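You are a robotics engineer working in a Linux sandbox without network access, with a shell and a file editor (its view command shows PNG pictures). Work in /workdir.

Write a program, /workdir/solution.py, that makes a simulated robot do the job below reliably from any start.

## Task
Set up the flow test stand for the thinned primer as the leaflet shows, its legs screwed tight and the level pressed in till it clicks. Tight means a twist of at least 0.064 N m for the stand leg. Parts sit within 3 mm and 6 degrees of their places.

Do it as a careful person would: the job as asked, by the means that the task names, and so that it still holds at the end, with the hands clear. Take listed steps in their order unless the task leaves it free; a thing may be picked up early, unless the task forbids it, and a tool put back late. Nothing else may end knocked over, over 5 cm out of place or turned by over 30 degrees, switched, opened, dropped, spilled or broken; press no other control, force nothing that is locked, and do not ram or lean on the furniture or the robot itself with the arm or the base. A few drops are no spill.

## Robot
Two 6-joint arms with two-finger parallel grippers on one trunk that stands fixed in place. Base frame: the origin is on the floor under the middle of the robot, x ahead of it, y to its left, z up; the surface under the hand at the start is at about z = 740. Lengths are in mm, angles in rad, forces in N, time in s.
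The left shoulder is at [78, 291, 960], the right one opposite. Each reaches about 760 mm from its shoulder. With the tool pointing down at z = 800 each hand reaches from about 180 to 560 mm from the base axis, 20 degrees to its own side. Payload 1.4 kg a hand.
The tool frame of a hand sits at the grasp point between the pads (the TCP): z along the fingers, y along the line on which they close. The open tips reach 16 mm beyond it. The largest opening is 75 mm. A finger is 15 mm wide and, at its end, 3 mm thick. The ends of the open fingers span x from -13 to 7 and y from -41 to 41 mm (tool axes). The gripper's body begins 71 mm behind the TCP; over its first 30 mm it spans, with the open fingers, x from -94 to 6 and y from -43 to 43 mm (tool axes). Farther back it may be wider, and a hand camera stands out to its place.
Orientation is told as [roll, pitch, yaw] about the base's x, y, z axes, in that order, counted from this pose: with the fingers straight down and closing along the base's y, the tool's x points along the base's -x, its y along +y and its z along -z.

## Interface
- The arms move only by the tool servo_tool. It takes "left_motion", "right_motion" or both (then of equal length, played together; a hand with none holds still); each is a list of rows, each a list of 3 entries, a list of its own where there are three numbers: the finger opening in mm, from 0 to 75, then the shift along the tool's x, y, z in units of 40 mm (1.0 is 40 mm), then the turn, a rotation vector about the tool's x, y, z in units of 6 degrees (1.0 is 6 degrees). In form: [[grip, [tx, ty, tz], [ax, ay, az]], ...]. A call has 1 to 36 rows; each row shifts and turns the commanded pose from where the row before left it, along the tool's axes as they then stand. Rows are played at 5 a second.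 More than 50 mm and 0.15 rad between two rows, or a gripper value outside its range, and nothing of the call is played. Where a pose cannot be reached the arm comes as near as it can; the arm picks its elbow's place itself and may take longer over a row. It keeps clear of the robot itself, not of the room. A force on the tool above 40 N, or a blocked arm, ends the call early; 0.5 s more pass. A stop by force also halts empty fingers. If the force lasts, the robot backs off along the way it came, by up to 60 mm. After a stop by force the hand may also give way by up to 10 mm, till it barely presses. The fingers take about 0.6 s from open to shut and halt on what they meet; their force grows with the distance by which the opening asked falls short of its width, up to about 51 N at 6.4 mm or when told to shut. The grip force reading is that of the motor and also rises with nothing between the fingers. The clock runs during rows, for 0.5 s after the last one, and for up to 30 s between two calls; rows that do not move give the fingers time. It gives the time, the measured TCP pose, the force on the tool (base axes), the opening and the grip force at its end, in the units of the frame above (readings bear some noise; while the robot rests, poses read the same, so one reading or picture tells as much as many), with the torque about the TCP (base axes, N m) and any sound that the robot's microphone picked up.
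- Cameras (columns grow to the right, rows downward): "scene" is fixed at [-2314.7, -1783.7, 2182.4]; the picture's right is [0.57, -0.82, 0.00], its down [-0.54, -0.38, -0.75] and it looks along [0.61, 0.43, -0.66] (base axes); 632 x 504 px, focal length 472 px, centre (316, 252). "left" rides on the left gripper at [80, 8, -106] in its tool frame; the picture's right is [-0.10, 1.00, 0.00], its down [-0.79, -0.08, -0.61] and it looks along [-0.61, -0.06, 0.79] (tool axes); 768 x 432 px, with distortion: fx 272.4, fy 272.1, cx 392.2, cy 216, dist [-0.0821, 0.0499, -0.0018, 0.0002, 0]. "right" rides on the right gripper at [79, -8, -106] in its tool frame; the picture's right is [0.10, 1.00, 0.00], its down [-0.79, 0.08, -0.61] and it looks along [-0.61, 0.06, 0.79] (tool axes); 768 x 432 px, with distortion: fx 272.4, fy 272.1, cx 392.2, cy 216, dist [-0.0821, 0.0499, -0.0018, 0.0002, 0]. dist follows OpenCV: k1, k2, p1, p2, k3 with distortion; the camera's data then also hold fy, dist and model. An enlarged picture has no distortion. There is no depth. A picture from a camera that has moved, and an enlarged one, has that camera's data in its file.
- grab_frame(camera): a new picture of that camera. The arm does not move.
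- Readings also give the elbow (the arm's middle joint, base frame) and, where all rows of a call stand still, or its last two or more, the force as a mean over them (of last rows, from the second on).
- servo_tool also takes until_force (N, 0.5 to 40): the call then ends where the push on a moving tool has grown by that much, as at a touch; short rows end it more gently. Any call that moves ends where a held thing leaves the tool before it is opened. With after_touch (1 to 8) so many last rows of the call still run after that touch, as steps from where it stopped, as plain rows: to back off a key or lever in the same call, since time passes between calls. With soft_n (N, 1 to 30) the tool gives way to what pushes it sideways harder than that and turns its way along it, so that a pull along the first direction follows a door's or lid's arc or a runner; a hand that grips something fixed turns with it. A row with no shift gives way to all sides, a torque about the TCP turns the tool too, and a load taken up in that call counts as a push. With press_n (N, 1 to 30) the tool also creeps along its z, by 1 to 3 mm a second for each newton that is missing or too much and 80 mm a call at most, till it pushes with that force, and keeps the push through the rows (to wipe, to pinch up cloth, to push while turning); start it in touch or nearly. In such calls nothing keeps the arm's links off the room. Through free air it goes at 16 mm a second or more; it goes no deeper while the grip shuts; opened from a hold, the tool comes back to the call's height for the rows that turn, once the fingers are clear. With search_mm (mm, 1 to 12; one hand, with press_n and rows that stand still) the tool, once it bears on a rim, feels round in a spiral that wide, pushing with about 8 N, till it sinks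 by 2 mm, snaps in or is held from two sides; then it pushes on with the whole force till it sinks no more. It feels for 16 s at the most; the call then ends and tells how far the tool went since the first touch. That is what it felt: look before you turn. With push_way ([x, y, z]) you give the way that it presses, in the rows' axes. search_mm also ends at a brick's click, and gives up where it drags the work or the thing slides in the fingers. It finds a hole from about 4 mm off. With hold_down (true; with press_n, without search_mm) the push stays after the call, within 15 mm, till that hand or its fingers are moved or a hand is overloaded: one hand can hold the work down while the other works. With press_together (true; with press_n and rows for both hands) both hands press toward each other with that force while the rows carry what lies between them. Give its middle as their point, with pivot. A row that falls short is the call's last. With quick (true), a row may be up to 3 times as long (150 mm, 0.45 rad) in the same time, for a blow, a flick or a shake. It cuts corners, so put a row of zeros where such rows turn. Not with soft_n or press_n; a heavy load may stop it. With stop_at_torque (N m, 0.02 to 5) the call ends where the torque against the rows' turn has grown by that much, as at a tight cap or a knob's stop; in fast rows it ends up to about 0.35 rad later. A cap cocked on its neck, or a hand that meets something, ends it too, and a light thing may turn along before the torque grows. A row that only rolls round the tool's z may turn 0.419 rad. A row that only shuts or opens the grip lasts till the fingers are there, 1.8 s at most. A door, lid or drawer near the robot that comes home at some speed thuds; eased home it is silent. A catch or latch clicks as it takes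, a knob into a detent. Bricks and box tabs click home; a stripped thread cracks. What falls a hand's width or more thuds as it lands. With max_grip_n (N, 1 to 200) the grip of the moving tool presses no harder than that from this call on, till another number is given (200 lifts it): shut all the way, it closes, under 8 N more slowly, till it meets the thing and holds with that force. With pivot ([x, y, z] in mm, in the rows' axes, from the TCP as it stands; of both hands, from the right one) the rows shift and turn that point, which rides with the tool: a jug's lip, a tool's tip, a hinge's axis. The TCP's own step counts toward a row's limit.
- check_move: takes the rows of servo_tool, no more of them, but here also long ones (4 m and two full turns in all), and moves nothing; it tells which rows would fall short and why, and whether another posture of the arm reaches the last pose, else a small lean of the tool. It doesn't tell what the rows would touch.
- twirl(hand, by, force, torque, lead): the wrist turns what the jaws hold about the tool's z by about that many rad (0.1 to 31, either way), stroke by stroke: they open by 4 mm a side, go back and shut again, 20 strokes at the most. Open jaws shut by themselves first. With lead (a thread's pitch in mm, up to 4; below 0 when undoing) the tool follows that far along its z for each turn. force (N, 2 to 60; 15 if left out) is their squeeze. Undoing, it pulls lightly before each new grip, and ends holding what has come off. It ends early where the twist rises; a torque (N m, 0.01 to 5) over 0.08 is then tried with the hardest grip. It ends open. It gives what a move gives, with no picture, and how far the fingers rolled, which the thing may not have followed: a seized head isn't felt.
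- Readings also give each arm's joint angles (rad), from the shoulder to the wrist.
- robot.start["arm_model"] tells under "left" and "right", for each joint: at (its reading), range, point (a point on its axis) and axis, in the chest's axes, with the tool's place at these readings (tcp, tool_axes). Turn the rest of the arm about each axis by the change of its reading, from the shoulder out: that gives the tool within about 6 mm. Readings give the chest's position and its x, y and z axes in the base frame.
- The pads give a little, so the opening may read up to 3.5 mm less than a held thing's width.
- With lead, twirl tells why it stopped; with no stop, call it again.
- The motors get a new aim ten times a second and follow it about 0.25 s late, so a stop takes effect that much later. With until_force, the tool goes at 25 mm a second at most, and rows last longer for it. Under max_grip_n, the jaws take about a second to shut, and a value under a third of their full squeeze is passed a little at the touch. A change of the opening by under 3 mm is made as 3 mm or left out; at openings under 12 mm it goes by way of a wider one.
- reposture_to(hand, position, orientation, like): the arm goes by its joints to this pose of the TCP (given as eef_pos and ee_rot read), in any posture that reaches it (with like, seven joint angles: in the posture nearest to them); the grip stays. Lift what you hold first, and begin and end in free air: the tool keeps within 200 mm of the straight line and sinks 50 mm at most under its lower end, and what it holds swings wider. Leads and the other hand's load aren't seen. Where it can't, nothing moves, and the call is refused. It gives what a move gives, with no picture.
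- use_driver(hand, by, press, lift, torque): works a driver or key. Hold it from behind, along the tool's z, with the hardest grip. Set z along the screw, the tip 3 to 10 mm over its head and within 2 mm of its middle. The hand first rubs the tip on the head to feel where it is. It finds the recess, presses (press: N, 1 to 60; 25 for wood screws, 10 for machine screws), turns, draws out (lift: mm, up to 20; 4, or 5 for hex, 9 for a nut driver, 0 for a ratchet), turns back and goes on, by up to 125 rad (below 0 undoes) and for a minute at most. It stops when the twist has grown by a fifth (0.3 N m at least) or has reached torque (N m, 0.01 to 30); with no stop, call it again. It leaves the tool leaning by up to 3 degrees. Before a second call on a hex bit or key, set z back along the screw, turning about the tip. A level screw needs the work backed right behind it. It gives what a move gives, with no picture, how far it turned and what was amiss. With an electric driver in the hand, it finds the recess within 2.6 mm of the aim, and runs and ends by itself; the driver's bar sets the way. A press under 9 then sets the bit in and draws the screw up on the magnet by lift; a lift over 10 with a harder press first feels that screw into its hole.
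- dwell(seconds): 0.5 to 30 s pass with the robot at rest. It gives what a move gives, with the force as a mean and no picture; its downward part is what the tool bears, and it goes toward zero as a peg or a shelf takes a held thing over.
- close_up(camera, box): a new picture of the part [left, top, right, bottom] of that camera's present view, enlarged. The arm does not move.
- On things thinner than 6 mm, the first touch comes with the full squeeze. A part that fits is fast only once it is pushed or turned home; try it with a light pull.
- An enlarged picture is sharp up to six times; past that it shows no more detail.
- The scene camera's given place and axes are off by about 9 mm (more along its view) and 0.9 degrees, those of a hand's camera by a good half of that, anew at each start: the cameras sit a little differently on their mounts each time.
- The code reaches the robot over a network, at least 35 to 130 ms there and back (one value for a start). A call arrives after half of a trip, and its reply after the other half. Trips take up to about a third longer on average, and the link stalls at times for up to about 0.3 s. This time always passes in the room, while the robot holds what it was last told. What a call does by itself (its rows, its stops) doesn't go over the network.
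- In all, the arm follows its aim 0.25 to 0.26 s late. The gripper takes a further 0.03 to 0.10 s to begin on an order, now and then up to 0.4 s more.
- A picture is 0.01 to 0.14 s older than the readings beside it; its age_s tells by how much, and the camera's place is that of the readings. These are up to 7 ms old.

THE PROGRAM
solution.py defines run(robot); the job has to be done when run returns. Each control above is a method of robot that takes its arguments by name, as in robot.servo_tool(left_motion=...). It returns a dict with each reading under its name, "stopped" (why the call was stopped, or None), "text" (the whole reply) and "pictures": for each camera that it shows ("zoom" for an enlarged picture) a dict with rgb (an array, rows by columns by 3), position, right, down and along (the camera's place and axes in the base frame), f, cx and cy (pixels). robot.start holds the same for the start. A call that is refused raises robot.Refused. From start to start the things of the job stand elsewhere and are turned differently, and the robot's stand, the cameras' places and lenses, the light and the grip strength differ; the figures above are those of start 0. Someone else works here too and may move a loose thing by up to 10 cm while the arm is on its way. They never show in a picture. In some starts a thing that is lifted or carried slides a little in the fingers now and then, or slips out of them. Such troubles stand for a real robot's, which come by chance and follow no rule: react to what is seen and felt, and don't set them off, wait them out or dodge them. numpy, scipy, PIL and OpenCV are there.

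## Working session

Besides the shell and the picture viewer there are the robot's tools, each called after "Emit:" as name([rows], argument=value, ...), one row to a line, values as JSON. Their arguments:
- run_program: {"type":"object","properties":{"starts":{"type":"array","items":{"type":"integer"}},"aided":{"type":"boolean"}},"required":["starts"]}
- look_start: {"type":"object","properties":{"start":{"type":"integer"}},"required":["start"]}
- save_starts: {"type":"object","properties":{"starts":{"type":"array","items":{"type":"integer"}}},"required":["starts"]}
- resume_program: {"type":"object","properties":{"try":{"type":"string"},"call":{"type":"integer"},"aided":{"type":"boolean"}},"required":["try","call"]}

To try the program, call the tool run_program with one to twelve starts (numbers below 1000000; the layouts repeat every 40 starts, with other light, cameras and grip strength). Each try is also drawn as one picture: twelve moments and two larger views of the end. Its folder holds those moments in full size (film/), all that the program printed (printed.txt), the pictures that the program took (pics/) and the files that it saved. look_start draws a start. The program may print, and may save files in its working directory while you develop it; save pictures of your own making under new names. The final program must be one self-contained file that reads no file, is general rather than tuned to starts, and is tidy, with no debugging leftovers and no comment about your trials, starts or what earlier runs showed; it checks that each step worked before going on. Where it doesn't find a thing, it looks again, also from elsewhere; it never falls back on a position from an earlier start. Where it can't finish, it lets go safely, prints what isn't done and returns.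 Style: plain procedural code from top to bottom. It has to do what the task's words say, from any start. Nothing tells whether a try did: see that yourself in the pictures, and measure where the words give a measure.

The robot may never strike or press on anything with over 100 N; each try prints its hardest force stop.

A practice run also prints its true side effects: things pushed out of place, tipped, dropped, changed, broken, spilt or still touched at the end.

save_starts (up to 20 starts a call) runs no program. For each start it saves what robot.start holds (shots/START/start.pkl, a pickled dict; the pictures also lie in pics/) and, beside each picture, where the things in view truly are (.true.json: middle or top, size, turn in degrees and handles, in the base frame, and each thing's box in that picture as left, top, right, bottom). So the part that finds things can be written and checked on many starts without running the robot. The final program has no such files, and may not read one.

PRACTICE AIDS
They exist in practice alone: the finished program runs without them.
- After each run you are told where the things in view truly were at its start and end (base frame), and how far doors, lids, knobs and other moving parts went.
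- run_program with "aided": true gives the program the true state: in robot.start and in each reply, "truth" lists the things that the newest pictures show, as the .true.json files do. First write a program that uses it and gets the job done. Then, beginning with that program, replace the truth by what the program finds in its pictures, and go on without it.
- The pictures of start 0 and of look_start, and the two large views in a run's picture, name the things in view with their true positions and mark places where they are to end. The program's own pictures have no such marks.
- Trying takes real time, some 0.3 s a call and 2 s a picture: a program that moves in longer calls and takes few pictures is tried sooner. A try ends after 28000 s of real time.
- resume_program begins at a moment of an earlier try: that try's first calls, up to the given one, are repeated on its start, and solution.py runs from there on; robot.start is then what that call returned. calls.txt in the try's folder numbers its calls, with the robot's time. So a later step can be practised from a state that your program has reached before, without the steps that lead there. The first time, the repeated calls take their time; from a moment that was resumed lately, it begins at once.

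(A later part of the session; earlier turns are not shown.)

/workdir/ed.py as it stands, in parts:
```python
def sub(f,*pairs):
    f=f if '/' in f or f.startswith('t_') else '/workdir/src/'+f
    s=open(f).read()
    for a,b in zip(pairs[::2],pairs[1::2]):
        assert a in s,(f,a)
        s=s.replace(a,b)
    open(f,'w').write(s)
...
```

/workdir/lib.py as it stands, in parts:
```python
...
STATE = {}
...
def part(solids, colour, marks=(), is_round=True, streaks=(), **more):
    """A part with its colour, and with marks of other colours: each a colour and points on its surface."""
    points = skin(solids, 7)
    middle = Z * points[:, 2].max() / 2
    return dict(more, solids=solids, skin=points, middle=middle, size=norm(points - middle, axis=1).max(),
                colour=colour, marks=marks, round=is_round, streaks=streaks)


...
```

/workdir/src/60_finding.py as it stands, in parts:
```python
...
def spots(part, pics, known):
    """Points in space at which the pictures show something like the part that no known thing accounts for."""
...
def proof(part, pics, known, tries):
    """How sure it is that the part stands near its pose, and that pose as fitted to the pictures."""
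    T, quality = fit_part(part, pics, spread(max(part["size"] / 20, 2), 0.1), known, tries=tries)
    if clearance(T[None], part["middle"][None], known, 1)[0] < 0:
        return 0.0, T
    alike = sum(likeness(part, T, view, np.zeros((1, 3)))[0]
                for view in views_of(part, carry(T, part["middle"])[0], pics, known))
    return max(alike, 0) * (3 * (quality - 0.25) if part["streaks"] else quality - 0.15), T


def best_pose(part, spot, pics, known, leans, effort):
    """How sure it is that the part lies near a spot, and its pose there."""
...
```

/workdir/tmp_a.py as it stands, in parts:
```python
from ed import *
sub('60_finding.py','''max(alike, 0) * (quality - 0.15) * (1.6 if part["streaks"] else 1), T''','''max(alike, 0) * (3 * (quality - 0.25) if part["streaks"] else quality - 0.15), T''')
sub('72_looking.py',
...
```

```bash
cd /workdir; cat src/72_looking.py src/80_job.py
```

```text
# ---------------------------------------------------------------- looking around

# Where the left hand goes to overlook the bench (base frame): x, y, z, pitch and heading. The right one mirrors it.
OUTLOOKS = [(375, 120, 1060, 0.35, -0.15), (280, 130, 990, 0.0, -0.1), (330, 290, 980, 0.15, -0.25),
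            (470, 190, 1030, 0.45, -0.45), (440, 300, 1040, 0.5, 0.0)]
FINGER_VIEW = (160, 130, 620, 388)
ANY_TILT = np.arange(0, 181, 10)


def outlook(hand, place):
    side = 1 if hand == "left" else -1
    return hand_pose(*np.multiply(place, [1, side, 1, 1, side]))


def find_bearings():
    """Finds the cameras' places on the hands, and the robot's place at the bench."""
    for place in OUTLOOKS:
        for hand in HANDS:
            follow(hand, [joints(hand, outlook(hand, place))[0]], 30)
            if "lens" not in ARMS[hand]:
                find_lens(hand, [snap(hand, FINGER_VIEW)])
                set_grip(hand, 0)
        pics = [snap(hand) for hand in HANDS]
        if find_bench(pics) and min(locate([pic], 5, 40) for pic in pics) > 0.33:
            return
    raise Trouble("the base plate is not to be seen")


def survey(astray):
    """Pictures of the whole bench, from the outlooks or from places that far beside them."""
    pics = []
    for hand in HANDS:
        set_grip(hand, 0)
    for place in OUTLOOKS:
        for hand in HANDS:
            pose = STATE["base"] @ outlook(hand, place + astray * DICE.uniform(-1, 1, 5) * [1, 1, 0.3, 0.004, 0.004])
            q, room = true_joints(hand, pose[None])
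            if room[0] > 0.03 and leeway(hand, q, obstacles(hand))[0][0] > 25:
                travel(hand, pose)
                pics.append(snap(hand))
                locate(pics[-1:])
    return pics


def peer(point, size, views=2, hands=HANDS):
    """Close pictures of what lies around a point, from as many different sides."""
    around = point + size * np.array([(x, y, 0.2) for x in (-0.6, 0, 0.6) for y in (-0.6, 0, 0.6)])
    poses = np.array([hand_pose(*point, pitch, heading) @ shift(-aside, 0, -back)
                      for pitch in np.radians(np.arange(-25, 51, 15)) for heading in np.radians(np.arange(-80, 81, 20))
                      for aside, back in ((20, 115), (5, 190))])
    park(*hands)
    choices = []
    for hand in hands:
        q, room = true_joints(hand, poses)
        good = np.flatnonzero(room > 0.1)
        for i in good[leeway(hand, q[good], obstacles(hand))[0] > 28] if len(good) else ():
            eye = (poses[i] @ ARMS[hand]["lens"])[:3, 3]
            seen = 1 - hidden([thing for thing in scenery() if not thing.get("sought")], eye, around).mean()
            choices.append([3 * seen - norm(eye - point) / 150, hand, poses[i], (eye - point) / norm(eye - point)])
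    pics = []
    for _ in range(min(views, len(choices))):
        _, hand, pose, way = max(choices, key=lambda choice: choice[0] + 0.5 * choice[3][2])
        for choice in choices:
            choice[0] -= 4 * max(0.7 - norm(choice[3] - way), 0)
        park(other(hand))
        set_grip(hand, 0)
        travel(hand, pose)
        pics += look(hand, point + size * np.r_[np.eye(3), -np.eye(3)], 20)[:1]
    return pics


def search(name, pics, seen):
    """Looks for a part in the pictures, and from close by where they leave doubt, unless that spot has been seen."""
    part, known, found = PARTS[name.split()[0]], scenery("room"), []
    taken = [thing["T"][:2, 3] for thing in THINGS.values() if "skin" in thing]
    hints = [np.array(spot) for spot in part.get("hints", ()) if all(norm(place - spot[:2]) > 15 for place in taken)]
    for spot in chain(hints, islice(spots(part, pics, known), 30)):
        found.append((*best_pose(part, spot, pics, known, part["rests"], 4), spot))
        sure, T, _ = max(found, key=lambda pose: pose[0])
        if name not in STATE["met"] and sure > (4.5 if len(found) <= len(hints) else 24 if len(found) > 3 else 45):
            return T
    limit = len(seen) + 4
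    for sure, T, spot in sorted(found, key=lambda pose: -max(pose[0], 3)):
        spot = carry(T, part["middle"])[0] if sure > 3 else spot
        if len(seen) < limit and all(norm(spot - old) > part["size"] / 2 + 5 for old in seen):
            seen.append(spot)
            close = peer(spot, part["size"] + 10)
            sure, T = best_pose(part, spot, close, known, np.union1d(part["rests"], ANY_TILT), 16)
            if sure > 12:
                return T
    return None


def confirm(name, pics):
    """Makes sure that a part is still where it was, and forgets it if it is gone."""
    part = THINGS[name]
    T, quality = fit_part(part, pics, spread(2, 0.03), scenery(name))
    if part.get("placed") and not (quality > 0.27 and near(part, T, part["T"])):
        close = peer(carry(part["T"], part["middle"])[0], part["size"] + 10)
        T, quality = fit_part(part, close, spread(2, 0.03), scenery(name))
    if quality < 0.27:
        del THINGS[name]
    elif not (part.get("placed") and near(part, T, part["T"])):
        part.update(T=settled(part, T), placed=False)


def find_all():
    """Makes sure where every loose thing is: those that are gone from their places are sought anew."""
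    seen = {name: [] for name in LOOSE}
    for attempt in range(4):
        pics = survey(10 * attempt + 10 * STATE["whim"])
        for name in [name for name in LOOSE if name in THINGS and not THINGS[name].get("fixed")]:
            confirm(name, pics)
        for name in [name for name in LOOSE if name not in THINGS]:
            part, T = PARTS[name.split()[0]], search(name, pics, seen[name])
            if T is not None:
                THINGS[name] = dict(part, T=settled(part, T))
                refit(name, pics, spread([1, 1, 0.1], [0.002, 0.002, 0.02 * (not part["round"])]))
                STATE["met"].add(name)
        if all(name in THINGS for name in LOOSE):
            return
    raise Trouble("these are not to be seen: " + ", ".join(name for name in LOOSE if name not in THINGS))


def near(part, T, goal):
    """Whether a part at this pose counts as sitting at the goal."""
    step = step_between(goal @ shift(*part["middle"]), T @ shift(*part["middle"]))
    lean = tilt(inv(goal) @ T) if part["round"] else norm(step[3:])
    return norm(step[:2]) < 4.5 and abs(step[2]) < 3.6 and lean < 0.075


# ---------------------------------------------------------------- the job

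# The stopwatch is let go tipped into a corner of its brackets, from where it falls flat.
WATCH_DROPS = [shift(*BRACKETS, z) @ motion([x, y, 0, -0.12 * y, 0.09 * x, 0], np.array([29 * x, 21 * y, 0]))
               for z in (13.5, 15.5) for x, y in product((1, -1), repeat=2)]

# The leaflet's steps: the part, its place, the poses in which to let it go, and how far it has to go straight down.
STEPS = [(f"leg {i + 1}", shift(*stud, 13.5), [shift(*stud, 15)], 9.5)
         for i, stud in enumerate([STUDS[0], STUDS[2], STUDS[1]])] + [
    ("stopwatch", shift(*BRACKETS, 12), WATCH_DROPS, 7),
    ("beaker", shift(0, 0, 12), [shift(0, 0, 14), shift(0, 0, 16)], 6),
    ("ring", shift(0, 0, 122), [shift(0, 0, 122)], 14),
    ("level", shift(*SOCKET, 125.5), [shift(*SOCKET, 127)], 7),
    ("cup", shift(0, 0, 80), [shift(0, 0, 80.5), shift(0, 0, 84)], 51),
    ("sieve", shift(0, 0, 134), [shift(0, 0, 134.5)], 13)]


def fetch(name):
    """Takes a part out of the way, or out of a tight corner, to a free spot."""
    park(*HANDS)
    move = any_grip(name)
    take(name, move)
    lay_down(move["hand"])
    leave(move["hand"])
    inspect(name, move["hand"], spread(2.5, 0.06))


def within_reach(name, poses, changes):
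    """Whether a hand gets to the part at one of the poses, once other parts have moved to the given ones."""
    before = {key: THINGS[key]["T"] for key in changes}
    for key in changes:
        THINGS[key]["T"] = changes[key]
    merit = max(chances(name, T)[0].max() for T in poses)
    for key in changes:
        THINGS[key]["T"] = before[key]
    return merit > 1.5


def hindrance(name, goals):
    """The part that has to be fetched before this one can be brought to its goals: another one, or itself."""
    for other_name, *_ in STEPS:
        if other_name != name and not THINGS[other_name].get("placed"):
            away = {other_name: shift(0, 0, -500)}
            if any(within_reach(name, poses, away) and not within_reach(name, poses, {})
                   for poses in ([THINGS[name]["T"]], goals)):
                return other_name
    return name


def cut_off():
    """The parts that no hand would reach once the steps before theirs are done."""
    return [name for i, (name, *_) in enumerate(STEPS)
            if i > 2 and not within_reach(name, [THINGS[name]["T"]], {step[0]: step[1] for step in STEPS[:i]})]


def bring(name, place, goals, lead):
    """Makes one move that brings a part nearer to its place."""
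    park(*HANDS)
    move = next_move(name, goals)
    if move is None:
        return fetch(hindrance(name, goals))
    hand, part = move["hand"], THINGS[name]
    take(name, move)
    put(hand, move["goal"], lead if move["final"] else 0)
    leave(hand)
    if move["final"]:
        part["T"] = place
    inspect(name, hand, spread(2.5, 0.06), not move["final"])


def fingertip_pose(hand, point):
    """The best pose for bearing down on a point with the shut fingers, and its merit."""
    poses = np.array([hand_pose(*point, pitch, heading) @ inv(FINGERTIP)
                      for pitch in np.radians(np.arange(0, 61, 5)) for heading in np.radians(np.arange(-120, 121, 10))])
    merit = rate(hand, shift(0, 0, 5) @ poses, 0, obstacles(hand))
    frames = true_links(hand, true_joints(hand, poses)[0])
    for link in (3, 4):
        lever = np.cross((poses @ FINGERTIP - frames[link])[:, :3, 3], frames[link][:, :3, JOINT_AXES[link]])
        merit -= 0.03 * np.abs(lever[:, 2])
    merit += STATE["whim"] * DICE.normal(size=len(merit)) / 3
    return merit.max(), hand, poses[merit.argmax()]


def bear_down(hand, force):
    """Aims the motors so that the fingertips push straight down with that force."""
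    arm = ARMS[hand]
    frames = links(hand, arm["q"])
    lean = -force * jacobian(frames[:6] + [frames[6] @ FINGERTIP])[2] / STIFFNESS
    play(hand, np.linspace(arm["aim"], arm["q"] + lean + np.clip(lean, -FRICTION, FRICTION), 5)[1:])


def touch_down(hand, pose):
    """Lowers the shut fingers till they rest on something."""
    for height, within in ((14, 2.0), (5, 1.0)):
        glide(hand, shift(0, 0, height) @ pose, within, FINGERTIP)
    for _ in range(10):
        height = (tool(hand) @ FINGERTIP - pose @ FINGERTIP)[2, 3]
        if bearing(hand) > 2.5 or height < -2:
            break
        nudge(hand, shift(0, 0, height - 2.5) @ pose, FINGERTIP, False)


def snapped():
    return "snap" in STATE["heard"] or "click" in STATE["heard"]


def press_level():
    """Bears down on the level with the fingertips, harder and harder, till it is heard to snap in."""
    park(*HANDS)
    merit, hand, pose = max((fingertip_pose(hand, (*SOCKET, 147)) for hand in HANDS), key=lambda choice: choice[0])
    if merit < -50:
        raise Trouble("no hand can press on the level")
    set_grip(hand, 0)
    travel(hand, shift(0, 0, 35) @ pose)
    inspect("level", hand, spread(1.5, 0.03), False)
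    touch_down(hand, pose)
    top, force = (tool(hand) @ FINGERTIP)[2, 3], 1
    while not snapped() and force < 37 and top - (tool(hand) @ FINGERTIP)[2, 3] < 10 + 0.4 * force:
        force += 4
        bear_down(hand, force)
    for force in range(force - 5, -1, -4):
        bear_down(hand, force)
    rise(hand, 55)
    if not snapped():
        raise Trouble("the level does not click")
    STATE["fast"].add("level")
    for name, place, *_ in STEPS[5:7]:
        inspect(name, hand, spread(1.5, 0.03), False)
        THINGS[name]["placed"] = near(THINGS[name], THINGS[name]["T"], place)


def fasten(name):
    """Screws a leg tight, or presses the level in."""
    if name != "level":
        screw_tight(name)
        THINGS[name].update(T=shift(*THINGS[name]["T"][:2, 3], PLATE_TOP), fixed=True)
    elif not snapped():
        press_level()
    STATE["fast"].add(name)


def undone():
    """The steps that are still to do."""
    def done(name):
        return THINGS.get(name, {}).get("placed") and (name in STATE["fast"] or not name.startswith(("leg", "level")))

    return [step for step in STEPS if not done(step[0])]


def review():
    """Looks the finished stand over."""
    pics = peer(np.array([0.0, -30, 70]), 125, 3)
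    for name, place, *_ in STEPS[3:]:
        T, quality = fit_part(THINGS[name], pics, spread(2, 0.03), scenery(name))
        if quality > 0 and not (quality > 0.2 and near(THINGS[name], T, place)):
            raise Trouble(f"the {name} has left its place")


def advance():
    """Does the next piece of work."""
    name, place, goals, lead = undone()[0]
    part = THINGS[name]
    if part.get("placed"):
        fasten(name)
    elif near(part, part["T"], place):
        part.update(T=place, placed=True)
    elif len(undone()) == len(STEPS) and cut_off():
        fetch(cut_off()[0])
    else:
        bring(name, place, goals, lead)
    STATE["shunned"].clear()
    if name not in [step[0] for step in undone()]:
        STATE["whim"] = 0.0


def work():
    """Takes the steps in their order; after any trouble it frees the hands and finds the parts anew."""
    setbacks, unsure = 0, "level" not in THINGS
    for _ in range(120):
        try:
            if unsure:
                find_all()
                unsure = False
            if not undone():
                return review()
            advance()
        except Trouble as trouble:
            setbacks, unsure = setbacks + (4 if unsure else 1), True
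            STATE["shunned"] += STATE["errand"]
            STATE["whim"] = min(STATE["whim"] + 0.3, 1.5)
            free_hands()
            if setbacks > 14:
                raise
    raise Trouble("the parts do not stay in their places")


def run(robot):
    wake(robot)
    try:
        find_bearings()
        work()
        park(*HANDS)
    except (Trouble, robot.Refused) as trouble:
        free_hands()
        print(f"Stopped, because {trouble}. Not done: {', '.join(step[0] for step in undone()) or 'nothing'}.")
```

```bash
cd /workdir; cat t_common.py; cat ed.py; cat build.py; cat lg tr.sh; cat sheet.py; cat sp.py; cat rf.py | head -40; cat lt.py
```

```text
import pickle, time, os
np.set_printoptions(precision=2, suppress=True, linewidth=200)
DEPTH, CALLS, SHOWN, TW = [0], [0], [0], []
def note(*a):
    with open("log.txt", "a") as f:
        f.write(" " * DEPTH[0] + " ".join(" ".join(("%.2f" % x if isinstance(x, (float, np.floating)) else str(x)).split()) for x in a) + "\n")
def when(): return "c%d t%d" % (CALLS[0], STATE["reply"]["time"])
def deg(step): return step * [1, 1, 1, 57.3, 57.3, 57.3]
def desc(T):
    h = np.arctan2(-T[0, 1], T[1, 1]); M = spin(2, -h) @ T
    return "p%d h%d" % (np.degrees(np.arctan2(M[0, 2], -M[2, 2])), np.degrees(h))
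def where(T): return "(%.1f %.1f %.1f t%.0f h%.0f)" % (*T[:3, 3], np.degrees(tilt(T)), np.degrees(np.arctan2(T[1, 0], T[0, 0])))
def overlay(pic,things,col=(0,255,0),im=None,gamma=.7):
    a=(255*(pic['rgb']/255)**gamma).astype(np.uint8) if im is None else im
    E=edges(things,pic,list(THINGS.values())+in_the_way(pic),5.0)
    for u in project(pic,E[:,:3])[0]: cv2.circle(a,tuple(np.round(u*16).astype(int)),9,col,-1,cv2.LINE_AA,4)
    return a
def show(pics, tag=""):
    for pic in pics:
        a = np.ascontiguousarray(overlay(pic, list(THINGS.values()))[::-1, ::-1, ::-1])
        cv2.putText(a, "%d %s" % (SHOWN[0], tag), (5, 20), 0, .6, (0, 0, 255), 2)
        cv2.imwrite("o%03d.jpg" % SHOWN[0], a)
        pickle.dump((tag, {k: v for k, v in pic.items() if isinstance(k, str) and k not in ("tones", "plain")}, {n: t["T"].copy() for n, t in THINGS.items()}, ARMS[pic["hand"]]["lens"]), open("shown%03d.pkl" % SHOWN[0], "wb"))
        SHOWN[0] += 1
def checkpoint(tag=""):
    slim = {n: {k: v for k, v in t.items() if k not in ("grips",)} for n, t in THINGS.items()}
    pickle.dump((dict({k: v for k, v in STATE.items() if k not in ("robot", "reply")}, calls=CALLS[0]), ARMS, slim), open("cp_%d.pkl" % CALLS[0], "wb"))
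    note("== checkpoint", tag, when())
def resume(robot, path):
    wake(robot)
    st, ar, th = pickle.load(open("/workdir/runs/" + path, "rb"))
    CALLS[0] = st.get("calls", 0)
    STATE.update(st); ARMS.update(ar); THINGS.update(th)
    for n, t in THINGS.items():
        if n.split()[0] in PARTS and "skin" in t: t.update(PARTS[n.split()[0]])
    read(robot.start)
def feel(hand):
    r = STATE["reply"]
    return "F %s M %s lean %s gap %.1f %.0fN" % (np.array(r[hand + "_contact_force"]), np.array(r[hand + "_moment"]), ((ARMS[hand]["aim"] - ARMS[hand]["q"]) * 1000).round(), ARMS[hand]["gap"], r[hand + "_grip_force"])
class Counted:
    def __init__(self, robot): self.robot = robot; self.start = robot.start; self.Refused = robot.Refused
    def __getattr__(self, name):
        def call(**k):
            CALLS[0] += 1
            r = getattr(self.robot, name)(**k)
            if "heard:" in r.get("text", ""): note("SOUND", r["text"].partition("heard:")[2][:60], r.get("heard"), "c%d" % CALLS[0])
            return r
        return call
_wake = wake
def wake(robot):
    CALLS[0] = SHOWN[0] = DEPTH[0] = 0
    _wake(Counted(robot))
def trace(fname, before=None, after=None):
    inner = globals().get(fname)
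    if inner is None: return
    def outer(*a, **k):
        kept = before(*a, **k) if before else None
        DEPTH[0] += 1
        try:
            r = inner(*a, **k)
        except Trouble as why:
            DEPTH[0] -= 1
            if not getattr(why, "told", 0): note("TROUBLE in", fname, why, when(), np.array(TW) if TW else ""); why.told = 1
            raise
        DEPTH[0] -= 1
        if after: after(r, kept, *a, **k)
        return r
    globals()[fname] = outer
def _inspect_after(pics, T0, name, *a, **k):
    T = THINGS[name]["T"]
    note("inspect", name, np.array(QUAL[-2:]), where(T), "moved", deg(step_between(T0, T)).round(1), "pic", SHOWN[0])
    show(pics[:1], name)
QUAL = []
def _refit_after(r, k, name, pics, *a, **kw):
    QUAL.append(r)
    if r < 0.27:
        note("poor fit", name, r, where(THINGS[name]["T"]), "pic", SHOWN[0]); show(pics[:1], "poor " + name)
trace("refit", None, _refit_after)
trace("inspect", lambda name, *a, **k: THINGS[name]["T"].copy(), _inspect_after)
trace("set_grip", None, lambda r, k, hand, gap, force=None: force and DEPTH[0] and THINGS.get("level", {}).get("placed") and note("grip", force, feel(hand), when()))
def _bear_after(r, k, hand, force):
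    note("bear", force, (tool(hand) @ FINGERTIP)[:3, 3], feel(hand), when())
trace("bear_down", None, _bear_after)
trace("touch_down", None, lambda r, k, hand, pose: note("touch", hand, desc(pose), (tool(hand) @ FINGERTIP)[:3, 3], feel(hand), when()))
def _held_after(r, g0, hand, pics, *a):
    name, g = ARMS[hand]["holds"]
    note("held", name, r, "moved", deg(step_between(g0, g)).round(1), where(THINGS[name]["T"]), "pic", SHOWN[0])
    show(pics[:1], "held " + name)
trace("refit_held", lambda hand, *a: ARMS[hand]["holds"][1], _held_after)
trace("take", lambda name, move: note("take", name, move["hand"], move["width"], desc(THINGS[name]["T"] @ move["grip"]), "grip at", move["grip"][:3, 3].round(), "final" if move.get("final") else "VIA", when()), lambda r, k, name, move: note(" took", feel(move["hand"])))
trace("facing", None, lambda r, k, hand, goal: note("put", where(r), desc(r @ inv(ARMS[hand]["holds"][1])), when()))
trace("sink", lambda hand, goal, *a: CALLS[0], lambda r, c, hand, goal, *a: note("sink", r, "in", CALLS[0] - c, deg(step_between(goal, tool(hand) @ ARMS[hand]["holds"][1])).round(1), feel(hand)))
trace("twist", None, lambda r, k, *a: TW.append(r))
trace("screw_tight", lambda *a: TW.clear(), lambda *a: (note("twists", np.array(TW), when()), TW.clear()))
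trace("tuck", None, lambda r, k, hand, goal: note("tuck", deg(step_between(goal, tool(hand) @ ARMS[hand]["holds"][1])).round(1), feel(hand)))
trace("back_out", lambda hand: tool(hand), lambda r, T, hand: note("back_out", hand, deg(step_between(T, tool(hand))).round(), leeway(hand, ARMS[hand]["q"][None], obstacles(hand))[0]))
trace("confirm", None, lambda r, k, name, pics: name in THINGS or note("gone:", name))
def _survey_after(pics, k, *a):
    SURVEY[:] = pics
    if "level" in THINGS or "ring" in THINGS:
        pickle.dump(([{k: v for k, v in pic.items() if isinstance(k, str) and k not in ("tones", "plain")} for pic in pics], {n: (t["T"].copy(), t.get("fixed"), t.get("placed")) for n, t in THINGS.items()}, {h: ARMS[h]["lens"] for h in HANDS}), open("survey_%d.pkl" % CALLS[0], "wb"))
SURVEY = []
trace("survey", None, _survey_after)
trace("search", lambda *a: time.process_time(), lambda T, t, name, *a: note("search", name, None if T is None else where(T), "%.0fs" % (time.process_time() - t)))
trace("peer", lambda p, *a: note("peer", p.round(), when()), lambda pics, *a: show(pics, "peer"))
trace("find_all", lambda: note("find_all", when()), lambda *a: (show(SURVEY[:2], "survey"), note("placed:", [n for n, t in THINGS.items() if t.get("placed")]), checkpoint("found")))
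trace("advance", None, lambda *a: checkpoint(undone()[0][0] if undone() else "end"))
for _f in ("fetch", "free_hands", "review", "find_bearings", "lay_down", "press_level"):
    trace(_f, lambda *a, _f=_f: note(_f, *a, when()))
for _f in ("travel", "put", "leave", "bring"):
    trace(_f)
def sub(f,*pairs):
    f=f if '/' in f or f.startswith('t_') else '/workdir/src/'+f
    s=open(f).read()
    for a,b in zip(pairs[::2],pairs[1::2]):
        assert a in s,(f,a)
        s=s.replace(a,b)
    open(f,'w').write(s)
def cut(f,a,b,new):
    f=f if '/' in f or f.startswith('t_') else '/workdir/src/'+f
    s=open(f).read(); i=s.index(a); j=s.index(b,i) if b else len(s)
    open(f,'w').write(s[:i]+new+s[j:])
import glob,sys
# build.py [main file]  -> solution.py ; lib.py holds the library alone
lib=''.join(open(f).read() for f in sorted(glob.glob('/workdir/src/[1-8]*.py')))
open('/workdir/lib.py','w').write(lib)
extra=''.join(open(f).read() for f in sys.argv[1:])
open('/workdir/solution.py','w').write(lib+extra)
#!/bin/bash
# lg [run prefix] : the log of a run
d=$(ls -d /workdir/runs/$1* | tail -1); echo $d; cut -c1-${W:-200} $d/log.txt
#!/bin/bash
# troubles of all tries of a run
for d in $(ls -d /workdir/runs/$1* | sort -V); do echo "## $(basename $d)"; grep -E "TROUBLE|SOUND${2:+|$2}" $d/log.txt | sed 's/^ *//' | cut -c1-${W:-150}; done
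import sys,glob,cv2,numpy as np
# sheet.py rundir [indices or a-b] 
d=sorted(glob.glob('/workdir/runs/'+sys.argv[1]+'*'))[-1]; fs=sorted(glob.glob(d+'/o*.jpg'))
idx=[]
for a in sys.argv[2:]:
    idx+=list(range(int(a.split(':')[0]),int(a.split(':')[1]))) if ':' in a else [int(a)]
if idx: fs=[fs[i] for i in idx if i<len(fs)]
cols=2 if len(fs)<=6 else 3; w=768 if cols==2 else 560
ims=[cv2.resize(cv2.imread(f),(w,w*9//16),interpolation=cv2.INTER_AREA) for f in fs]
while len(ims)%cols: ims.append(ims[0]*0)
cv2.imwrite('/workdir/v/a.png',np.vstack([np.hstack(ims[i:i+cols]) for i in range(0,len(ims),cols)])); print(d,len(fs))
from pl import *
def fake_peer(spot,size,*a): print('   peer',spot.round()); return []
lib.peer=fake_peer
_bp=lib.best_pose
def bp(*a):
    r=_bp(*a); S.append('%.0f'%r[0]); return r
lib.best_pose=bp
_s=lib.search
def se(n,*a):
    S.clear(); t=time.time(); T=_s(n,*a); P=PARTS[n.split()[0]]
    cs=[carry(W[k]['T'],P['middle'])[0] for k in W if k[:3]==n[:3] and 'skin' in W[k] and n!='leaflet'] or [np.zeros(3)]
    if T is not None: T2=settled(P,T); q=carry(T2,P['middle'])[0]; c=min(cs,key=lambda c:norm(c-q))
    out.append('%s %s %s'%(n,','.join(S),'NONE' if T is None else ('' if norm(q-c)<1.8 else str((q-c).round()))+(' t%.0f'%np.degrees(tilt(T2)) if tilt(T2)>.01 else '')))
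    return T
lib.search=se; S=[]
for s in map(int,sys.argv[1:]):
    pics=world(s); W=dict(THINGS); out=[]; STATE["whim"]=0; STATE["met"]=set(); t=time.time()
    for n in list(THINGS):
        if 'skin' in THINGS[n]: THINGS.pop(n)
    calls=[]
    def sv(a):
        if calls: raise Trouble('again')
        calls.append(1); return pics
    lib.survey=sv
    try: find_all()
    except Trouble as e: pass
    print(s,'%.0fs'%(time.time()-t),' | '.join(out))
    pickle.dump({n:t['T'] for n,t in THINGS.items() if 'skin' in t},open('/tmp/found%d.pkl'%s,'wb'))
# refit shown pictures offline:  rf.py run name idx...
from off import *
def load_shown(run,i):
    d=sorted(glob.glob('runs/'+run+'*'))[-1]
    tag,pic,Ts,lens=pickle.load(open(d+'/shown%03d.pkl'%i,'rb'))
    THINGS.clear(); fresh()
    for n,T in Ts.items():
        if n.split()[0] in PARTS: THINGS[n]=dict(PARTS[n.split()[0]],T=T)
    ARMS[pic['hand']]=dict(lens=lens)
    pic['tones']=cv2.GaussianBlur(np.sqrt(pic["rgb"].astype(np.float32) + 4), (0, 0), 0.8)
    return pic
if __name__=='__main__':
    ims=[]; n=sys.argv[2]
    for i in map(int,sys.argv[3:]):
        pic=load_shown(sys.argv[1],i); T0=THINGS[n]['T']
        T,q=fit_part(THINGS[n],[pic],spread(2,0.02),scenery(n)); THINGS[n]['T']=T
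        tl=pic['cam']@inv(ARMS[pic['hand']]['lens'])
        print(i,'%.2f'%q,T[:3,3],np.degrees(tilt(T)).round(1),'in tool',(inv(tl)@T)[:3,3])
        ims.append(overlay(pic,[THINGS[n]]))
    save(ims)
from off import *
from rf import load_shown
CASES={'043_start5':(-145,-48,9),'043_start17':(-145,233,68),'043_start18':(-90,108,13),'041_start0':(37,16,74)}
import re
def peers(run):
    """(spot, [indices]) of all peers"""
    tags=[pickle.load(open(f,'rb'))[0] for f in sorted(glob.glob('runs/%s/shown*.pkl'%run))[:70]]
    idx=[i for i,t in enumerate(tags) if t=='peer']
    return [idx[i:i+2] for i in range(0,len(idx)-1,2)]
def load_pair(run,pair):
    lens={}; pics=[]
    for i in pair:
        pics.append(load_shown(run,i)); lens[pics[-1]['hand']]=ARMS[pics[-1]['hand']]
    ARMS.update(lens); THINGS['leg tray']=dict(solids=LEG_TRAY,T=np.eye(4),fixed=True,board=True)
    return pics
if __name__=='__main__':
  P=PARTS['leg']
  for run,pair,spot in (('043_start5',[11,12],(-140,-51,11)),('043_start17',[7,8],(-145,232,69)),('043_start18',[9,10],(-82,84,12))):
    pics=load_pair(run,pair); known=scenery('room'); spot=np.array(spot,float)
    t=time.time(); views=views_of(P,spot,pics,known); poses=poses_at(P,spot,views,np.union1d(P['rests'],ANY_TILT)); print(run,'%.1fs'%(time.time()-t))
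    for m,lean,T in poses[:4]:
        T2,q=fit_part(dict(P,T=T),pics,spread(3,0.1),known,tries=6); s,_=proof(dict(P,T=T),pics,known,spread(3,0.1))
        print('  %.1f'%m,np.degrees(lean),carry(T,P['middle'])[0],T[:3,2],'->',carry(T2,P['middle'])[0],T2[:3,2],'q %.2f sure %.1f'%(q,s))
```

```bash
cd /workdir; ./tr.sh 043; cat pl.py; cat off.py; ls runs | tail -30; du -sh runs; df -h /workdir | tail -1
```

```text
## 043_start5
TROUBLE in travel the left arm was stopped: stopped in row 12 (left hand): the held thing left the tool; the commanded pose is now the measured one c1
TROUBLE in find_all these are not to be seen: leg 2 c393 t772 
TROUBLE in find_all these are not to be seen: leg 2 c624 t1234 
TROUBLE in find_all these are not to be seen: leg 2 c866 t1743 
TROUBLE in find_all these are not to be seen: leg 2 c1103 t2237 
## 043_start6
SOUND snap snap c441
## 043_start7
SOUND snap snap c494
## 043_start9
TROUBLE in take the fingers missed the level c446 t814 
TROUBLE in inspect the level is not where it should be c502 t910 
SOUND snap snap c583
## 043_start12
TROUBLE in inspect the level is not where it should be c450 t848 
TROUBLE in inspect the level is not where it should be c513 t952 
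TROUBLE in inspect the level is not where it should be c584 t1091 
TROUBLE in find_all these are not to be seen: level c823 t1579 
TROUBLE in find_all these are not to be seen: level c1059 t2089 
TROUBLE in find_all these are not to be seen: level c1291 t2599 
## 043_start13
SOUND snap snap c502
## 043_start14
TROUBLE in inspect the level is not where it should be c451 t843 
SOUND snap snap c540
## 043_start15
SOUND snap snap c523
## 043_start16
SOUND snap snap c494
## 043_start17
TROUBLE in inspect the cup is not where it should be c127 t181 
TROUBLE in find_all these are not to be seen: leg 3 c360 t664 
TROUBLE in find_all these are not to be seen: leg 3 c575 t1089 
TROUBLE in find_all these are not to be seen: leg 3 c793 t1527 
TROUBLE in find_all these are not to be seen: leg 3 c1011 t1979 
## 043_start18
TROUBLE in take the left arm was stopped: stopped in row 6 (left hand): the held thing left the tool; the commanded pose is now the measured one c43 t
TROUBLE in find_all these are not to be seen: leg 1 c284 t550 
TROUBLE in find_all these are not to be seen: leg 1 c520 t1023 
TROUBLE in find_all these are not to be seen: leg 1 c748 t1470 
TROUBLE in find_all these are not to be seen: leg 1 c986 t1960 
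## 043_start19
TROUBLE in set_grip the left arm was stopped: stopped in row 2 (left hand): the held thing left the tool; the commanded pose is now the measured one c
TROUBLE in fetch no hand can get at the level c83 t185 
TROUBLE in fetch no hand can get at the level c107 t226 
TROUBLE in fetch no hand can get at the level c131 t268 
TROUBLE in fetch no hand can get at the level c155 t309 
TROUBLE in fetch no hand can get at the level c179 t351 
TROUBLE in fetch no hand can get at the level c203 t393 
TROUBLE in fetch no hand can get at the level c227 t435 
TROUBLE in fetch no hand can get at the level c251 t478 
TROUBLE in fetch no hand can get at the level c275 t521 
TROUBLE in fetch no hand can get at the level c299 t564 
TROUBLE in fetch no hand can get at the level c323 t607 
TROUBLE in fetch no hand can get at the level c347 t651 
TROUBLE in fetch no hand can get at the level c371 t695 
TROUBLE in fetch no hand can get at the level c395 t739 

from off import *
def world(s,found=False):
    pics=restore(s); t=truth(s); STATE['whim']=0
    for h in HANDS:
        ARMS[h]['q']=true_joints(h,rest_pose(h))[0]; ARMS[h]['aim']=ARMS[h]['q'].copy(); ARMS[h]['holds']=None
    for n,k,h in (('stopwatch','stopwatch',9),('beaker','catch beaker',30),('cup','flow cup',33),('sieve','paint sieve',14),('level','bubble level',10.5)):
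        if k in t:
            a=t[k]; THINGS[n]=dict(PARTS[n],T=shift(*a['at'])@spin(2,np.radians(a['yaw']+90))@spin(1,np.radians(a['tilt']))@shift(0,0,-h))
    THINGS['ring']=dict(PARTS['ring'],T=shift(10,190,18))
    for i in range(3): THINGS['leg %d'%(i+1)]=dict(PARTS['leg'],T=shift(-150,140+50*i,6))
    if found:
        for n,T in pickle.load(open('/tmp/found%d.pkl'%s,'rb')).items(): THINGS[n]=dict(PARTS[n.split()[0]],T=T)
        for n in LOOSE[1:]: THINGS[n]['T']=settled(THINGS[n],THINGS[n]['T'])
    return pics
def desc(T):
    h = np.arctan2(-T[0, 1], T[1, 1]); M = spin(2, -h) @ T
    return "p%d h%d" % (np.degrees(np.arctan2(M[0, 2], -M[2, 2])), np.degrees(h))
def sim_fetch(n,out):
    t=time.time(); p=any_grip(n); h=p['hand']; P=THINGS[n]; T=P['T']@p['grip']
    ARMS[h].update(holds=(n,inv(p['grip'])),gap=p['width'],q=true_joints(h,backed(T,55))[0]); ARMS[h]['aim']=ARMS[h]['q']
    G=[]; lib.put=lambda hand,g,l: G.append(g); lay_down(h)
    out.append('FETCH %s %s%d %s roll %d -> %d,%d,%d t%d %.0fs'%(n,h[0],p['width'],desc(T),np.degrees(np.arcsin(T[2,1])),*G[0][:3,3],np.degrees(tilt(G[0])),time.time()-t))
    P['T']=settled(P,G[0]); ARMS[h].update(holds=None,q=true_joints(h,rest_pose(h))[0]); ARMS[h]['aim']=ARMS[h]['q']
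def plan_all(names=None):
    out=[]
    try:
      for n in cut_off(): sim_fetch(n,out)
      for n,place,goals,lead in STEPS:
        for k in range(5):
            if names and n not in names: break
            t=time.time(); p=next_move(n,goals); m=n
            if p is None: sim_fetch(hindrance(n,goals),out); continue
            out.append('%s %s%d %s%s'%(m,p['hand'][0],p['width'],desc(THINGS[m]['T']@p['grip']),' > '+desc(p['goal']@p['grip']).split()[0]*int(tilt(THINGS[m]['T'])>.3) if p['final'] else ' VIA %d,%d t%d'%(*p['goal'][:2,3],np.degrees(tilt(p['goal']))))+(' %.0fs'%(time.time()-t) if time.time()-t>5 else ''))
            THINGS[m]['T']=p['goal']
            if p['final']: break
        THINGS[n].update(T=place,placed=True)
    except Trouble as e: out.append('FAIL %s'%e)
    return [o.replace(' > ',' ') for o in out]
if __name__=='__main__':
  for s in map(int,sys.argv[1:]):
    world(s,True); print(s,' | '.join(plan_all()),flush=True)
import sys,pickle,time,glob,json,os
import lib; from lib import *
np.set_printoptions(precision=2,suppress=True,linewidth=220)
def load(s):
    d=pickle.load(open(glob.glob('runs/01[01]_start%d/log.pkl'%s)[0],'rb')); return d
class R: pass
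def begin(d):
    R.start=d['start']; wake(R)
def at(l):
    read(l['reply'])
    for h in HANDS: ARMS[h]['aim']=l['aims'][h]
    return develop(l['hand'],l['shot'])
def overlay(pic,things,sc=1,col=(0,255,0),im=None,block=None,gamma=.7):
    a=cv2.resize((255*(pic['rgb']/255)**gamma).astype(np.uint8),None,fx=sc,fy=sc,interpolation=cv2.INTER_CUBIC) if im is None else im
    E=edges(things,pic,(list(THINGS.values())+in_the_way(pic)+things) if block is None else block,3.0)
    for u in project(pic,E[:,:3])[0]: cv2.circle(a,tuple(np.round(((u+.5)*sc-.5)*16).astype(int)),9,col,-1,cv2.LINE_AA,4)
    return a
def save(ims,cols=2,name='v/a.png',flip=True):
    h=max(a.shape[0] for a in ims); w=max(a.shape[1] for a in ims)
    ims=[np.pad(a[::-1,::-1] if flip else a,((0,h-a.shape[0]),(0,w-a.shape[1]),(0,0))) for a in ims]
    while len(ims)%cols: ims.append(np.zeros_like(ims[0]))
    cv2.imwrite(name,np.vstack([np.hstack(ims[i:i+cols]) for i in range(0,len(ims),cols)])[:,:,::-1])
STARTS=list(range(20))+[44,48,54,57]
def survey(s,verbose=True):
    d=load(s); begin(d); L=d['log']; t=time.time(); out=[]
    for l in L[:2]:
        p=at(l); l0=ARMS[l['hand']]['lens'].copy(); out.append(find_lens(l['hand'],[p]))
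    pics=[at(l) for l in L[2:4]]; ok=find_bench(pics); b0=inv(STATE['base'])[:3,3]; pics=[]
    for i,l in enumerate(L[2:]):
        p=at(l); out.append(locate([p],*((5,40) if i<2 else (3,8)))); pics.append(p)
    if verbose: print(s,ok,np.array(out),b0,inv(STATE['base'])[:3,3],np.degrees(step_between(np.eye(4),STATE['base'])[3:]),'faint %.2f'%pics[0]['faint'],'%.1fs'%(time.time()-t))
    return pics
def fresh():
    for name, solids in (("plate", BASE_PLATE), ("leg tray", LEG_TRAY), ("holders", HOLDER_STRIP), ("gun tray", GUN_TRAY)):
        THINGS[name] = dict(solids=solids, T=np.eye(4), fixed=True, board=True)
    THINGS.update(room=dict(solids=ROOM, T=np.eye(4)), gun=dict(solids=SPRAY_GUN, T=np.eye(4)))
def restore(s):
    pics,st,ar,th=pickle.load(open('/tmp/sv%d.pkl'%s,'rb')); STATE.clear(); STATE.update(shunned=[],fast=set(),met=set(),errand=[]); STATE.update(st); ARMS.update(ar); THINGS.clear(); THINGS.update(th); fresh(); return pics
def truth(s):
    out={}; legs=set()
    for f in glob.glob('shots/%d/pics/*.true.json'%(s%40)):
        for t in json.load(open(f))['things']:
            if t['name']=='stand leg': legs.add(tuple(t['centre']))
            else: out[t['name']]=t
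    o=np.array(out['cup ring']['centre'])-[10,190,23]
    for t in out.values(): t['at']=np.array(t['centre'])-o
    out['origin']=o
    return out
if __name__=='__main__':
    for s in STARTS:
        pics=survey(s); pickle.dump((pics,{k:v for k,v in STATE.items() if k!='robot'},ARMS,THINGS),open('/tmp/sv%d.pkl'%s,'wb'))

def load_cp(path):
    st,ar,th=pickle.load(open('runs/'+path,'rb')); STATE.clear(); STATE.update(shunned=[],fast=set(),met=set(),errand=[]); STATE.update(st); ARMS.update(ar); THINGS.clear(); THINGS.update(th)
    for n,t in THINGS.items():
        if n.split()[0] in PARTS and 'skin' in t: t.update(PARTS[n.split()[0]])
def set_q(h,T):
    ARMS[h]['q']=true_joints(h,T)[0]; ARMS[h]['aim']=ARMS[h]['q'].copy(); ARMS[h]['miss']=(np.zeros(6),np.zeros(6))
def load_survey(path):
    pics,Ts,lens=pickle.load(open('runs/'+path,'rb'))
    THINGS.clear(); fresh(); STATE.setdefault('whim',0); STATE.update(shunned=[],met=set(LOOSE))
    for n,(T,fixed,placed) in Ts.items():
        if n.split()[0] in PARTS and n!='leg tray': THINGS[n]=dict(PARTS[n.split()[0]],T=T,fixed=fixed,placed=placed)
    for h in HANDS: ARMS[h]=dict(lens=lens[h])
    for pic in pics: pic['tones']=cv2.GaussianBlur(np.sqrt(pic["rgb"].astype(np.float32) + 4), (0, 0), 0.8)
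    return pics
038_start9
039_start0
039_start2
039_start6
039_start7
040_start0
040_start2
040_start6
040_start7
041_start0
041_start1
041_start10
041_start11
041_start2
041_start3
041_start4
041_start8
042_start11
043_start12
043_start13
043_start14
043_start15
043_start16
043_start17
043_start18
043_start19
043_start5
043_start6
043_start7
043_start9
7.4G	runs
/dev/vda        252G   11G   72G  13% /
```

```bash
cd /workdir; mkdir -p /tmp/found_bak; cp /tmp/found*.pkl /tmp/found_bak/; python3 - <<'E'
from ed import *
sub('60_finding.py','return max(alike, 0) * (3 * (quality - 0.25) if part["streaks"] else quality - 0.15), T','return max(alike, 0) * (quality - 0.15) * (1.6 if part["streaks"] else 1), T')
sub('72_looking.py','''    for spot in chain(hints, islice(spots(part, pics, known), 30)):
        found.append((*best_pose(part, spot, pics, known, part["rests"], 4), spot))
''','''    for spot in chain(hints, islice(spots(part, pics, known), 30)):
        leans = part["rests"] if name in STATE["met"] or len(found) >= len(hints) else [0]
        found.append((*best_pose(part, spot, pics, known, leans, 4), spot))
''')
E
python3 build.py t_common.py; cat ls_.py; git -C /workdir status 2>/dev/null | head -3; grep -n "def poses_at" -A18 src_v41/60_finding.py;  grep -n "def best_pose" -A14 src_v41/60_finding.py; grep -n "def search" -A24 src_v41/72_looking.py
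```

```text
from lt import *
P=PARTS['leg']
TT=pickle.load(open('/tmp/legtruth.pkl','rb'))
for run in sys.argv[1:]:
  for f in sorted(glob.glob('runs/%s/survey_*.pkl'%run),key=lambda f:int(f.split('_')[-1][:-4]))[:2]:
    pics=load_survey(f[5:]); out=[]; t=time.time()
    for n in [n for n in THINGS if n.startswith('leg ') and n!='leg tray' and norm((THINGS[n]['T']-TT[run])[:2,3])<12 or n=={'043_start5':'leg 2','043_start18':'leg 1','041_start0':'leg 1'}.get(run)]: del THINGS[n]
    known=scenery('room')
    taken = [thing["T"][:2, 3] for thing in THINGS.values() if "skin" in thing]
    hints = [np.array(spot) for spot in P.get("hints", ()) if all(norm(place - spot[:2]) > 15 for place in taken)]
    for spot in chain(hints,islice(spots(P,pics,known),24)):
        sure,T=best_pose(P,spot,pics,known,P['rests'],4)
        err=norm((T-TT[run])[:3,3])+norm(carry(T,(0,0,124))-carry(TT[run],(0,0,124))); dist=norm(carry(T,P['middle'])-carry(TT[run],P['middle']))
        out.append('%s%.0f'%('*' if err<8 else '~' if dist<25 else '',sure))
    print(run,len(hints),' '.join(out),'%.0fs'%(time.time()-t),flush=True)
162:def poses_at(part, spot, views, leans):
163-    """For each tilt, the pose near a spot that looks most like the part; the best first."""
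164-    steps = np.arange(-9, 10) * max(part["size"] / 16, 1.2)
165-    found = []
166-    for lean in np.radians(leans):
167-        headings = np.arange(0, 360, 15) if np.sin(lean) > 0.01 or not part["round"] else [0]
168-        for T in resting(part, *spot[:2], np.radians(headings), lean):
169-            floors = spot[2] - carry(T, part["middle"])[0, 2] + np.arange(-12, 13, 6)
170-            offsets = np.stack(np.meshgrid(steps, steps, np.r_[0, 3, 6, 12, 18, floors[floors > 20]]), -1).reshape(-1, 3)
171-            merit = sum(likeness(part, T, view, offsets) for view in views) - 0.3 * np.minimum(offsets[:, 2], 30)
172-            found.append((merit.max(), lean, shift(*offsets[merit.argmax()]) @ T))
173-    found.sort(key=lambda pose: -pose[0])
174-    return [pose for i, pose in enumerate(found) if sum(better[1] == pose[1] for better in found[:i]) < 2]
175-
176-
177-def settled(part, T):
178-    """The pose made true to the way that the part rests, where it comes close to that."""
179-    middle, leans = carry(T, part["middle"])[0], np.radians(part["rests"])
180-    error = leans[np.abs(leans - tilt(T)).argmin()] - tilt(T)
199:def best_pose(part, spot, pics, known, leans):
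200-    """How sure it is that the part lies near a spot, and its pose there."""
201-    views = views_of(part, spot, pics, known)
202-    poses = poses_at(part, spot, views, leans) if views else []
203-    prior = spread(max(part["size"] / 20, 2), 0.1)
204-    return max([proof(dict(part, T=T), pics, known, prior) for merit, _, T in poses[:4]
205-                if merit > max(0.6 * poses[0][0], 5)], key=lambda pose: pose[0], default=(0.0, shift(*spot)))
74:def search(name, pics, hints=()):
75-    """Looks for a part in the pictures, first at the hinted spots, and from close by where they leave doubt."""
76-    part, known, found = PARTS[name.split()[0]], scenery("room"), []
77-    for spot in chain(hints, islice(spots(part, pics, known), 10)):
78-        found.append((*best_pose(part, spot, pics, known, part["rests"]), spot))
79-        sure, T, _ = max(found, key=lambda pose: pose[0])
80-        if sure > (4.5 if len(found) <= len(hints) else 24 if len(found) > 3 else 45):
81-            return T
82-    seen = []
83-    for sure, T, spot in sorted(found, key=lambda pose: -max(pose[0], 3)):
84-        spot = carry(T, part["middle"])[0] if sure > 3 else spot
85-        if len(seen) < 4 and all(norm(spot - old) > part["size"] for old in seen):
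86-            seen.append(spot)
87-            close = peer(spot, part["size"] + 10)
88-            sure, T = best_pose(part, spot, close, known, np.union1d(part["rests"], ANY_TILT))
89-            if sure > 12:
90-                return T
91-    return None
92-
93-
94-def confirm(name, pics):
95-    """Makes sure that a part is still where it was, and forgets it if it is gone."""
96-    part = THINGS[name]
97-    T, quality = fit_part(part, pics, spread(2, 0.03), scenery(name))
98-    if part.get("placed") and not (quality > 0.27 and near(part, T, part["T"])):
```

```bash
cd /workdir; (python3 ls_.py 043_start5 043_start17 > /tmp/a1.txt 2>&1 &  python3 ls_.py 043_start18 041_start0 > /tmp/a2.txt 2>&1; wait); cat /tmp/a1.txt /tmp/a2.txt
```

```text
043_start5 2 -0 6 ~16 ~16 6 -0 1 4 1 5 -0 12 0 7 -0 4 5 2 3 -0 11 0 16 0 9 ~14 49s
043_start5 2 0 2 ~16 ~17 8 10 7 11 -0 10 2 0 4 5 14 0 5 7 0 13 ~17 -0 2 4 6 0 48s
043_start17 1 *37 -0 1 -2 2 2 3 1 0 0 1 0 0 2 -1 1 -1 0 2 0 3 -1 -0 2 0 38s
043_start17 1 *34 0 1 3 1 0 4 0 0 0 0 2 0 0 -1 4 0 -1 -2 0 0 2 0 1 0 40s
043_start18 1 ~4 ~16 6 4 -0 8 -0 24 12 ~16 3 0 9 0 -0 1 -0 29 ~9 1 0 -0 0 1 8 49s
043_start18 1 4 ~19 8 ~10 0 13 26 -0 6 -0 -0 24 9 10 0 3 9 11 ~12 3 ~19 -0 6 1 18 47s
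041_start0 1 0 1 12 11 11 6 17 8 6 6 0 8 1 6 *51 1 5 10 *48 12 4 3 2 6 0 48s
041_start0 1 2 19 7 12 7 8 6 8 5 8 1 11 11 7 6 5 *56 1 -0 5 *54 -0 2 6 6 45s
```

```bash
cd /workdir; W=170 ./lg 043_start12 | sed -n '/take level/,$p' | head -60; W=170 ./lg 043_start19 | head -40
```

```text
  take level right 22 p30 h-14 grip at [-5. 1. 26.] final c446 t841
    poor fit level 0.01 (-89.1 -338.8 0.2 t0 h-0) pic 26
   TROUBLE in inspect the level is not where it should be c450 t848 
free_hands c450 t848
find_all c450 t848
 gone: level
 search level (-166.5 -341.4 21.3 t179 h180) 6s
placed: ['stopwatch', 'ring', 'leg 1', 'leg 2', 'leg 3', 'beaker']
== checkpoint found c472 t881
  take level right 22 p-20 h14 grip at [-2. 1. 0.] VIA c474 t894
   inspect level [0.67 0.66] (-167.1 -341.7 21.0 t180 h-180) moved [-0.5 -0.2 -0. 0. -0. 0. ] pic 29
  took F [ 0.1 0.1 -1.8] M [-0.04 -0.02 0.03] lean [ 2. -15. -5. 5. 4. 2.] gap 20.8 27N
   put (-194.9 1.5 17.1 t110 h-158) p49 h60 c485 t917
   held level 0.54 moved [-1.3 -0. 1.7 -0.3 0.4 -0.1] (-196.1 0.7 39.6 t111 h-156) pic 30
   held level 0.54 moved [-1.6 0.1 1.4 -0.1 2.2 -0. ] (-193.5 3.6 20.6 t112 h-155) pic 31
   sink -0.03 in 2 [ 1.1 0.5 -0. -0.6 0.5 0.2] F [-0.1 0.4 0.2] M [-0.01 0.02 0.01] lean [-2. 11. 7. -1. -7. -2.] gap 20.8 26N
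  inspect level [0.4 0.35] (-197.2 -2.6 17.6 t112 h-119) moved [ -3.9 -4.3 0.3 -8.1 -11.5 6.8] pic 32
== checkpoint level c508 t943
  take level left 22 p-22 h61 grip at [-10. 0. 14.] final c509 t947
    poor fit level 0.24 (-200.0 -6.1 17.1 t112 h-120) pic 33
   TROUBLE in inspect the level is not where it should be c513 t952 
free_hands c513 t952
find_all c513 t952
 gone: level
  peer [-194. 4. 11.] c535 t985
 search level (-199.0 -5.2 11.7 t91 h-119) 31s
placed: ['stopwatch', 'ring', 'leg 1', 'leg 2', 'leg 3', 'beaker']
== checkpoint found c545 t1030
  take level right 22 p0 h61 grip at [-10. 0. 14.] final c546 t1035
   inspect level [0.52 0.47] (-198.6 -4.7 11.0 t90 h-119) moved [ 0.5 0.6 -0. -0. 0. -0.2] pic 38
  took F [ 0.3 -0.7 -0.5] M [-0.01 -0.01 0. ] lean [ 3. -21. 0. -1. -5. 0.] gap 20.8 21N
   put (-48.0 0.0 127.0 t0 h-15) p89 h-15 c558 t1056
   held level 0.57 moved [-1.2 0.1 1.1 -0. 1.1 -0.8] (-47.2 -2.8 160.8 t2 h-15) pic 39
   held level 0.55 moved [10.5 0.1 2.3 -0. -0.6 -0.1] (-45.4 -0.5 126.6 t1 h-15) pic 40
   sink -0.77 in 5 [ 0.1 0.2 -0.8 0. -0.1 0.2] F [ 0.7 -1. 0.3] M [-0.01 0. -0.01] lean [ 4. 12. -6. -3. 4. 13.] gap 20.8 21N
  inspect level [0.47 0.28] (-44.8 0.4 125.2 t3 h-0) moved [ 3.2 0.4 -0.3 0.3 -3.5 0. ] pic 41
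== checkpoint level c579 t1082
== checkpoint level c579 t1082
 press_level c579 t1082
   poor fit level 0.18 (-48.5 1.0 124.8 t1 h0) pic 42
  TROUBLE in inspect the level is not where it should be c584 t1091 
free_hands c584 t1091
find_all c584 t1091
  peer [-48. 1. 135.] c606 t1122
 gone: level
  peer [-145. 143. 9.] c616 t1138
  peer [-132. 152. 9.] c625 t1173
  peer [-12. 154. 12.] c634 t1188
  peer [ 17. 154. 12.] c643 t1205
 search level None 29s
  peer [ 41. 233. 11.] c674 t1251
  peer [ 17. 224. 12.] c684 t1293
  peer [-18. 224. 12.] c693 t1310
  peer [ 35. 160. 12.] c702 t1325
 search level None 33s
  peer [ 6. 218. 28.] c731 t1368
  peer [ -70. -234. 28.] c741 t1412
  peer [ -6. 171. 48.] c750 t1428
  peer [ 23. 212. 28.] c759 t1443
 search level None 34s
/workdir/runs/043_start19
find_bearings c0 t0
find_all c8 t8
 search leaflet (266.1 -82.9 0.3 t3 h3) 1s
 search sieve (52.3 -348.4 -1.3 t0 h-0) 2s
 search stopwatch (-170.5 -357.7 -0.3 t1 h25) 2s
 search ring (9.7 190.1 17.5 t1 h0) 1s
 search leg 1 (-149.6 140.7 6.1 t1 h-0) 1s
 search leg 2 (-149.9 190.7 6.3 t1 h-0) 1s
 search leg 3 (-150.1 240.5 6.3 t0 h-0) 1s
 search beaker (-151.9 13.5 2.6 t1 h0) 5s
 search cup (-177.9 -95.0 0.2 t0 h-0) 2s
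 search level (122.6 -27.9 1.4 t3 h-0) 6s
placed: []
== checkpoint found c30 t34
 fetch level c30 t34
  take level left 23 p0 h80 grip at [-7. 0. 23.] VIA c32 t65
   inspect level [0.56 0.55] (126.0 -27.1 0.0 t0 h-0) moved [ 2.2 0.3 0. 0. -0. -0. ] pic 2
   TROUBLE in set_grip the left arm was stopped: stopped in row 2 (left hand): the held thing left the tool; the commanded pose is now the measured one c46 t91 
free_hands c46 t91
 back_out left [-3. -0. 36. 2. -6. -3.] [23.96]
find_all c49 t97
 gone: level
  peer [138. -29. 11.] c71 t128
 search level (127.6 -27.4 3.0 t50 h0) 28s
placed: []
== checkpoint found c82 t175
 fetch level c82 t175
 TROUBLE in fetch no hand can get at the level c83 t185 
free_hands c83 t185
find_all c83 t185
placed: []
== checkpoint found c105 t216
 fetch level c105 t216
 TROUBLE in fetch no hand can get at the level c107 t226 
free_hands c107 t226
find_all c107 t226
placed: []
== checkpoint found c129 t257
 fetch level c129 t257
```

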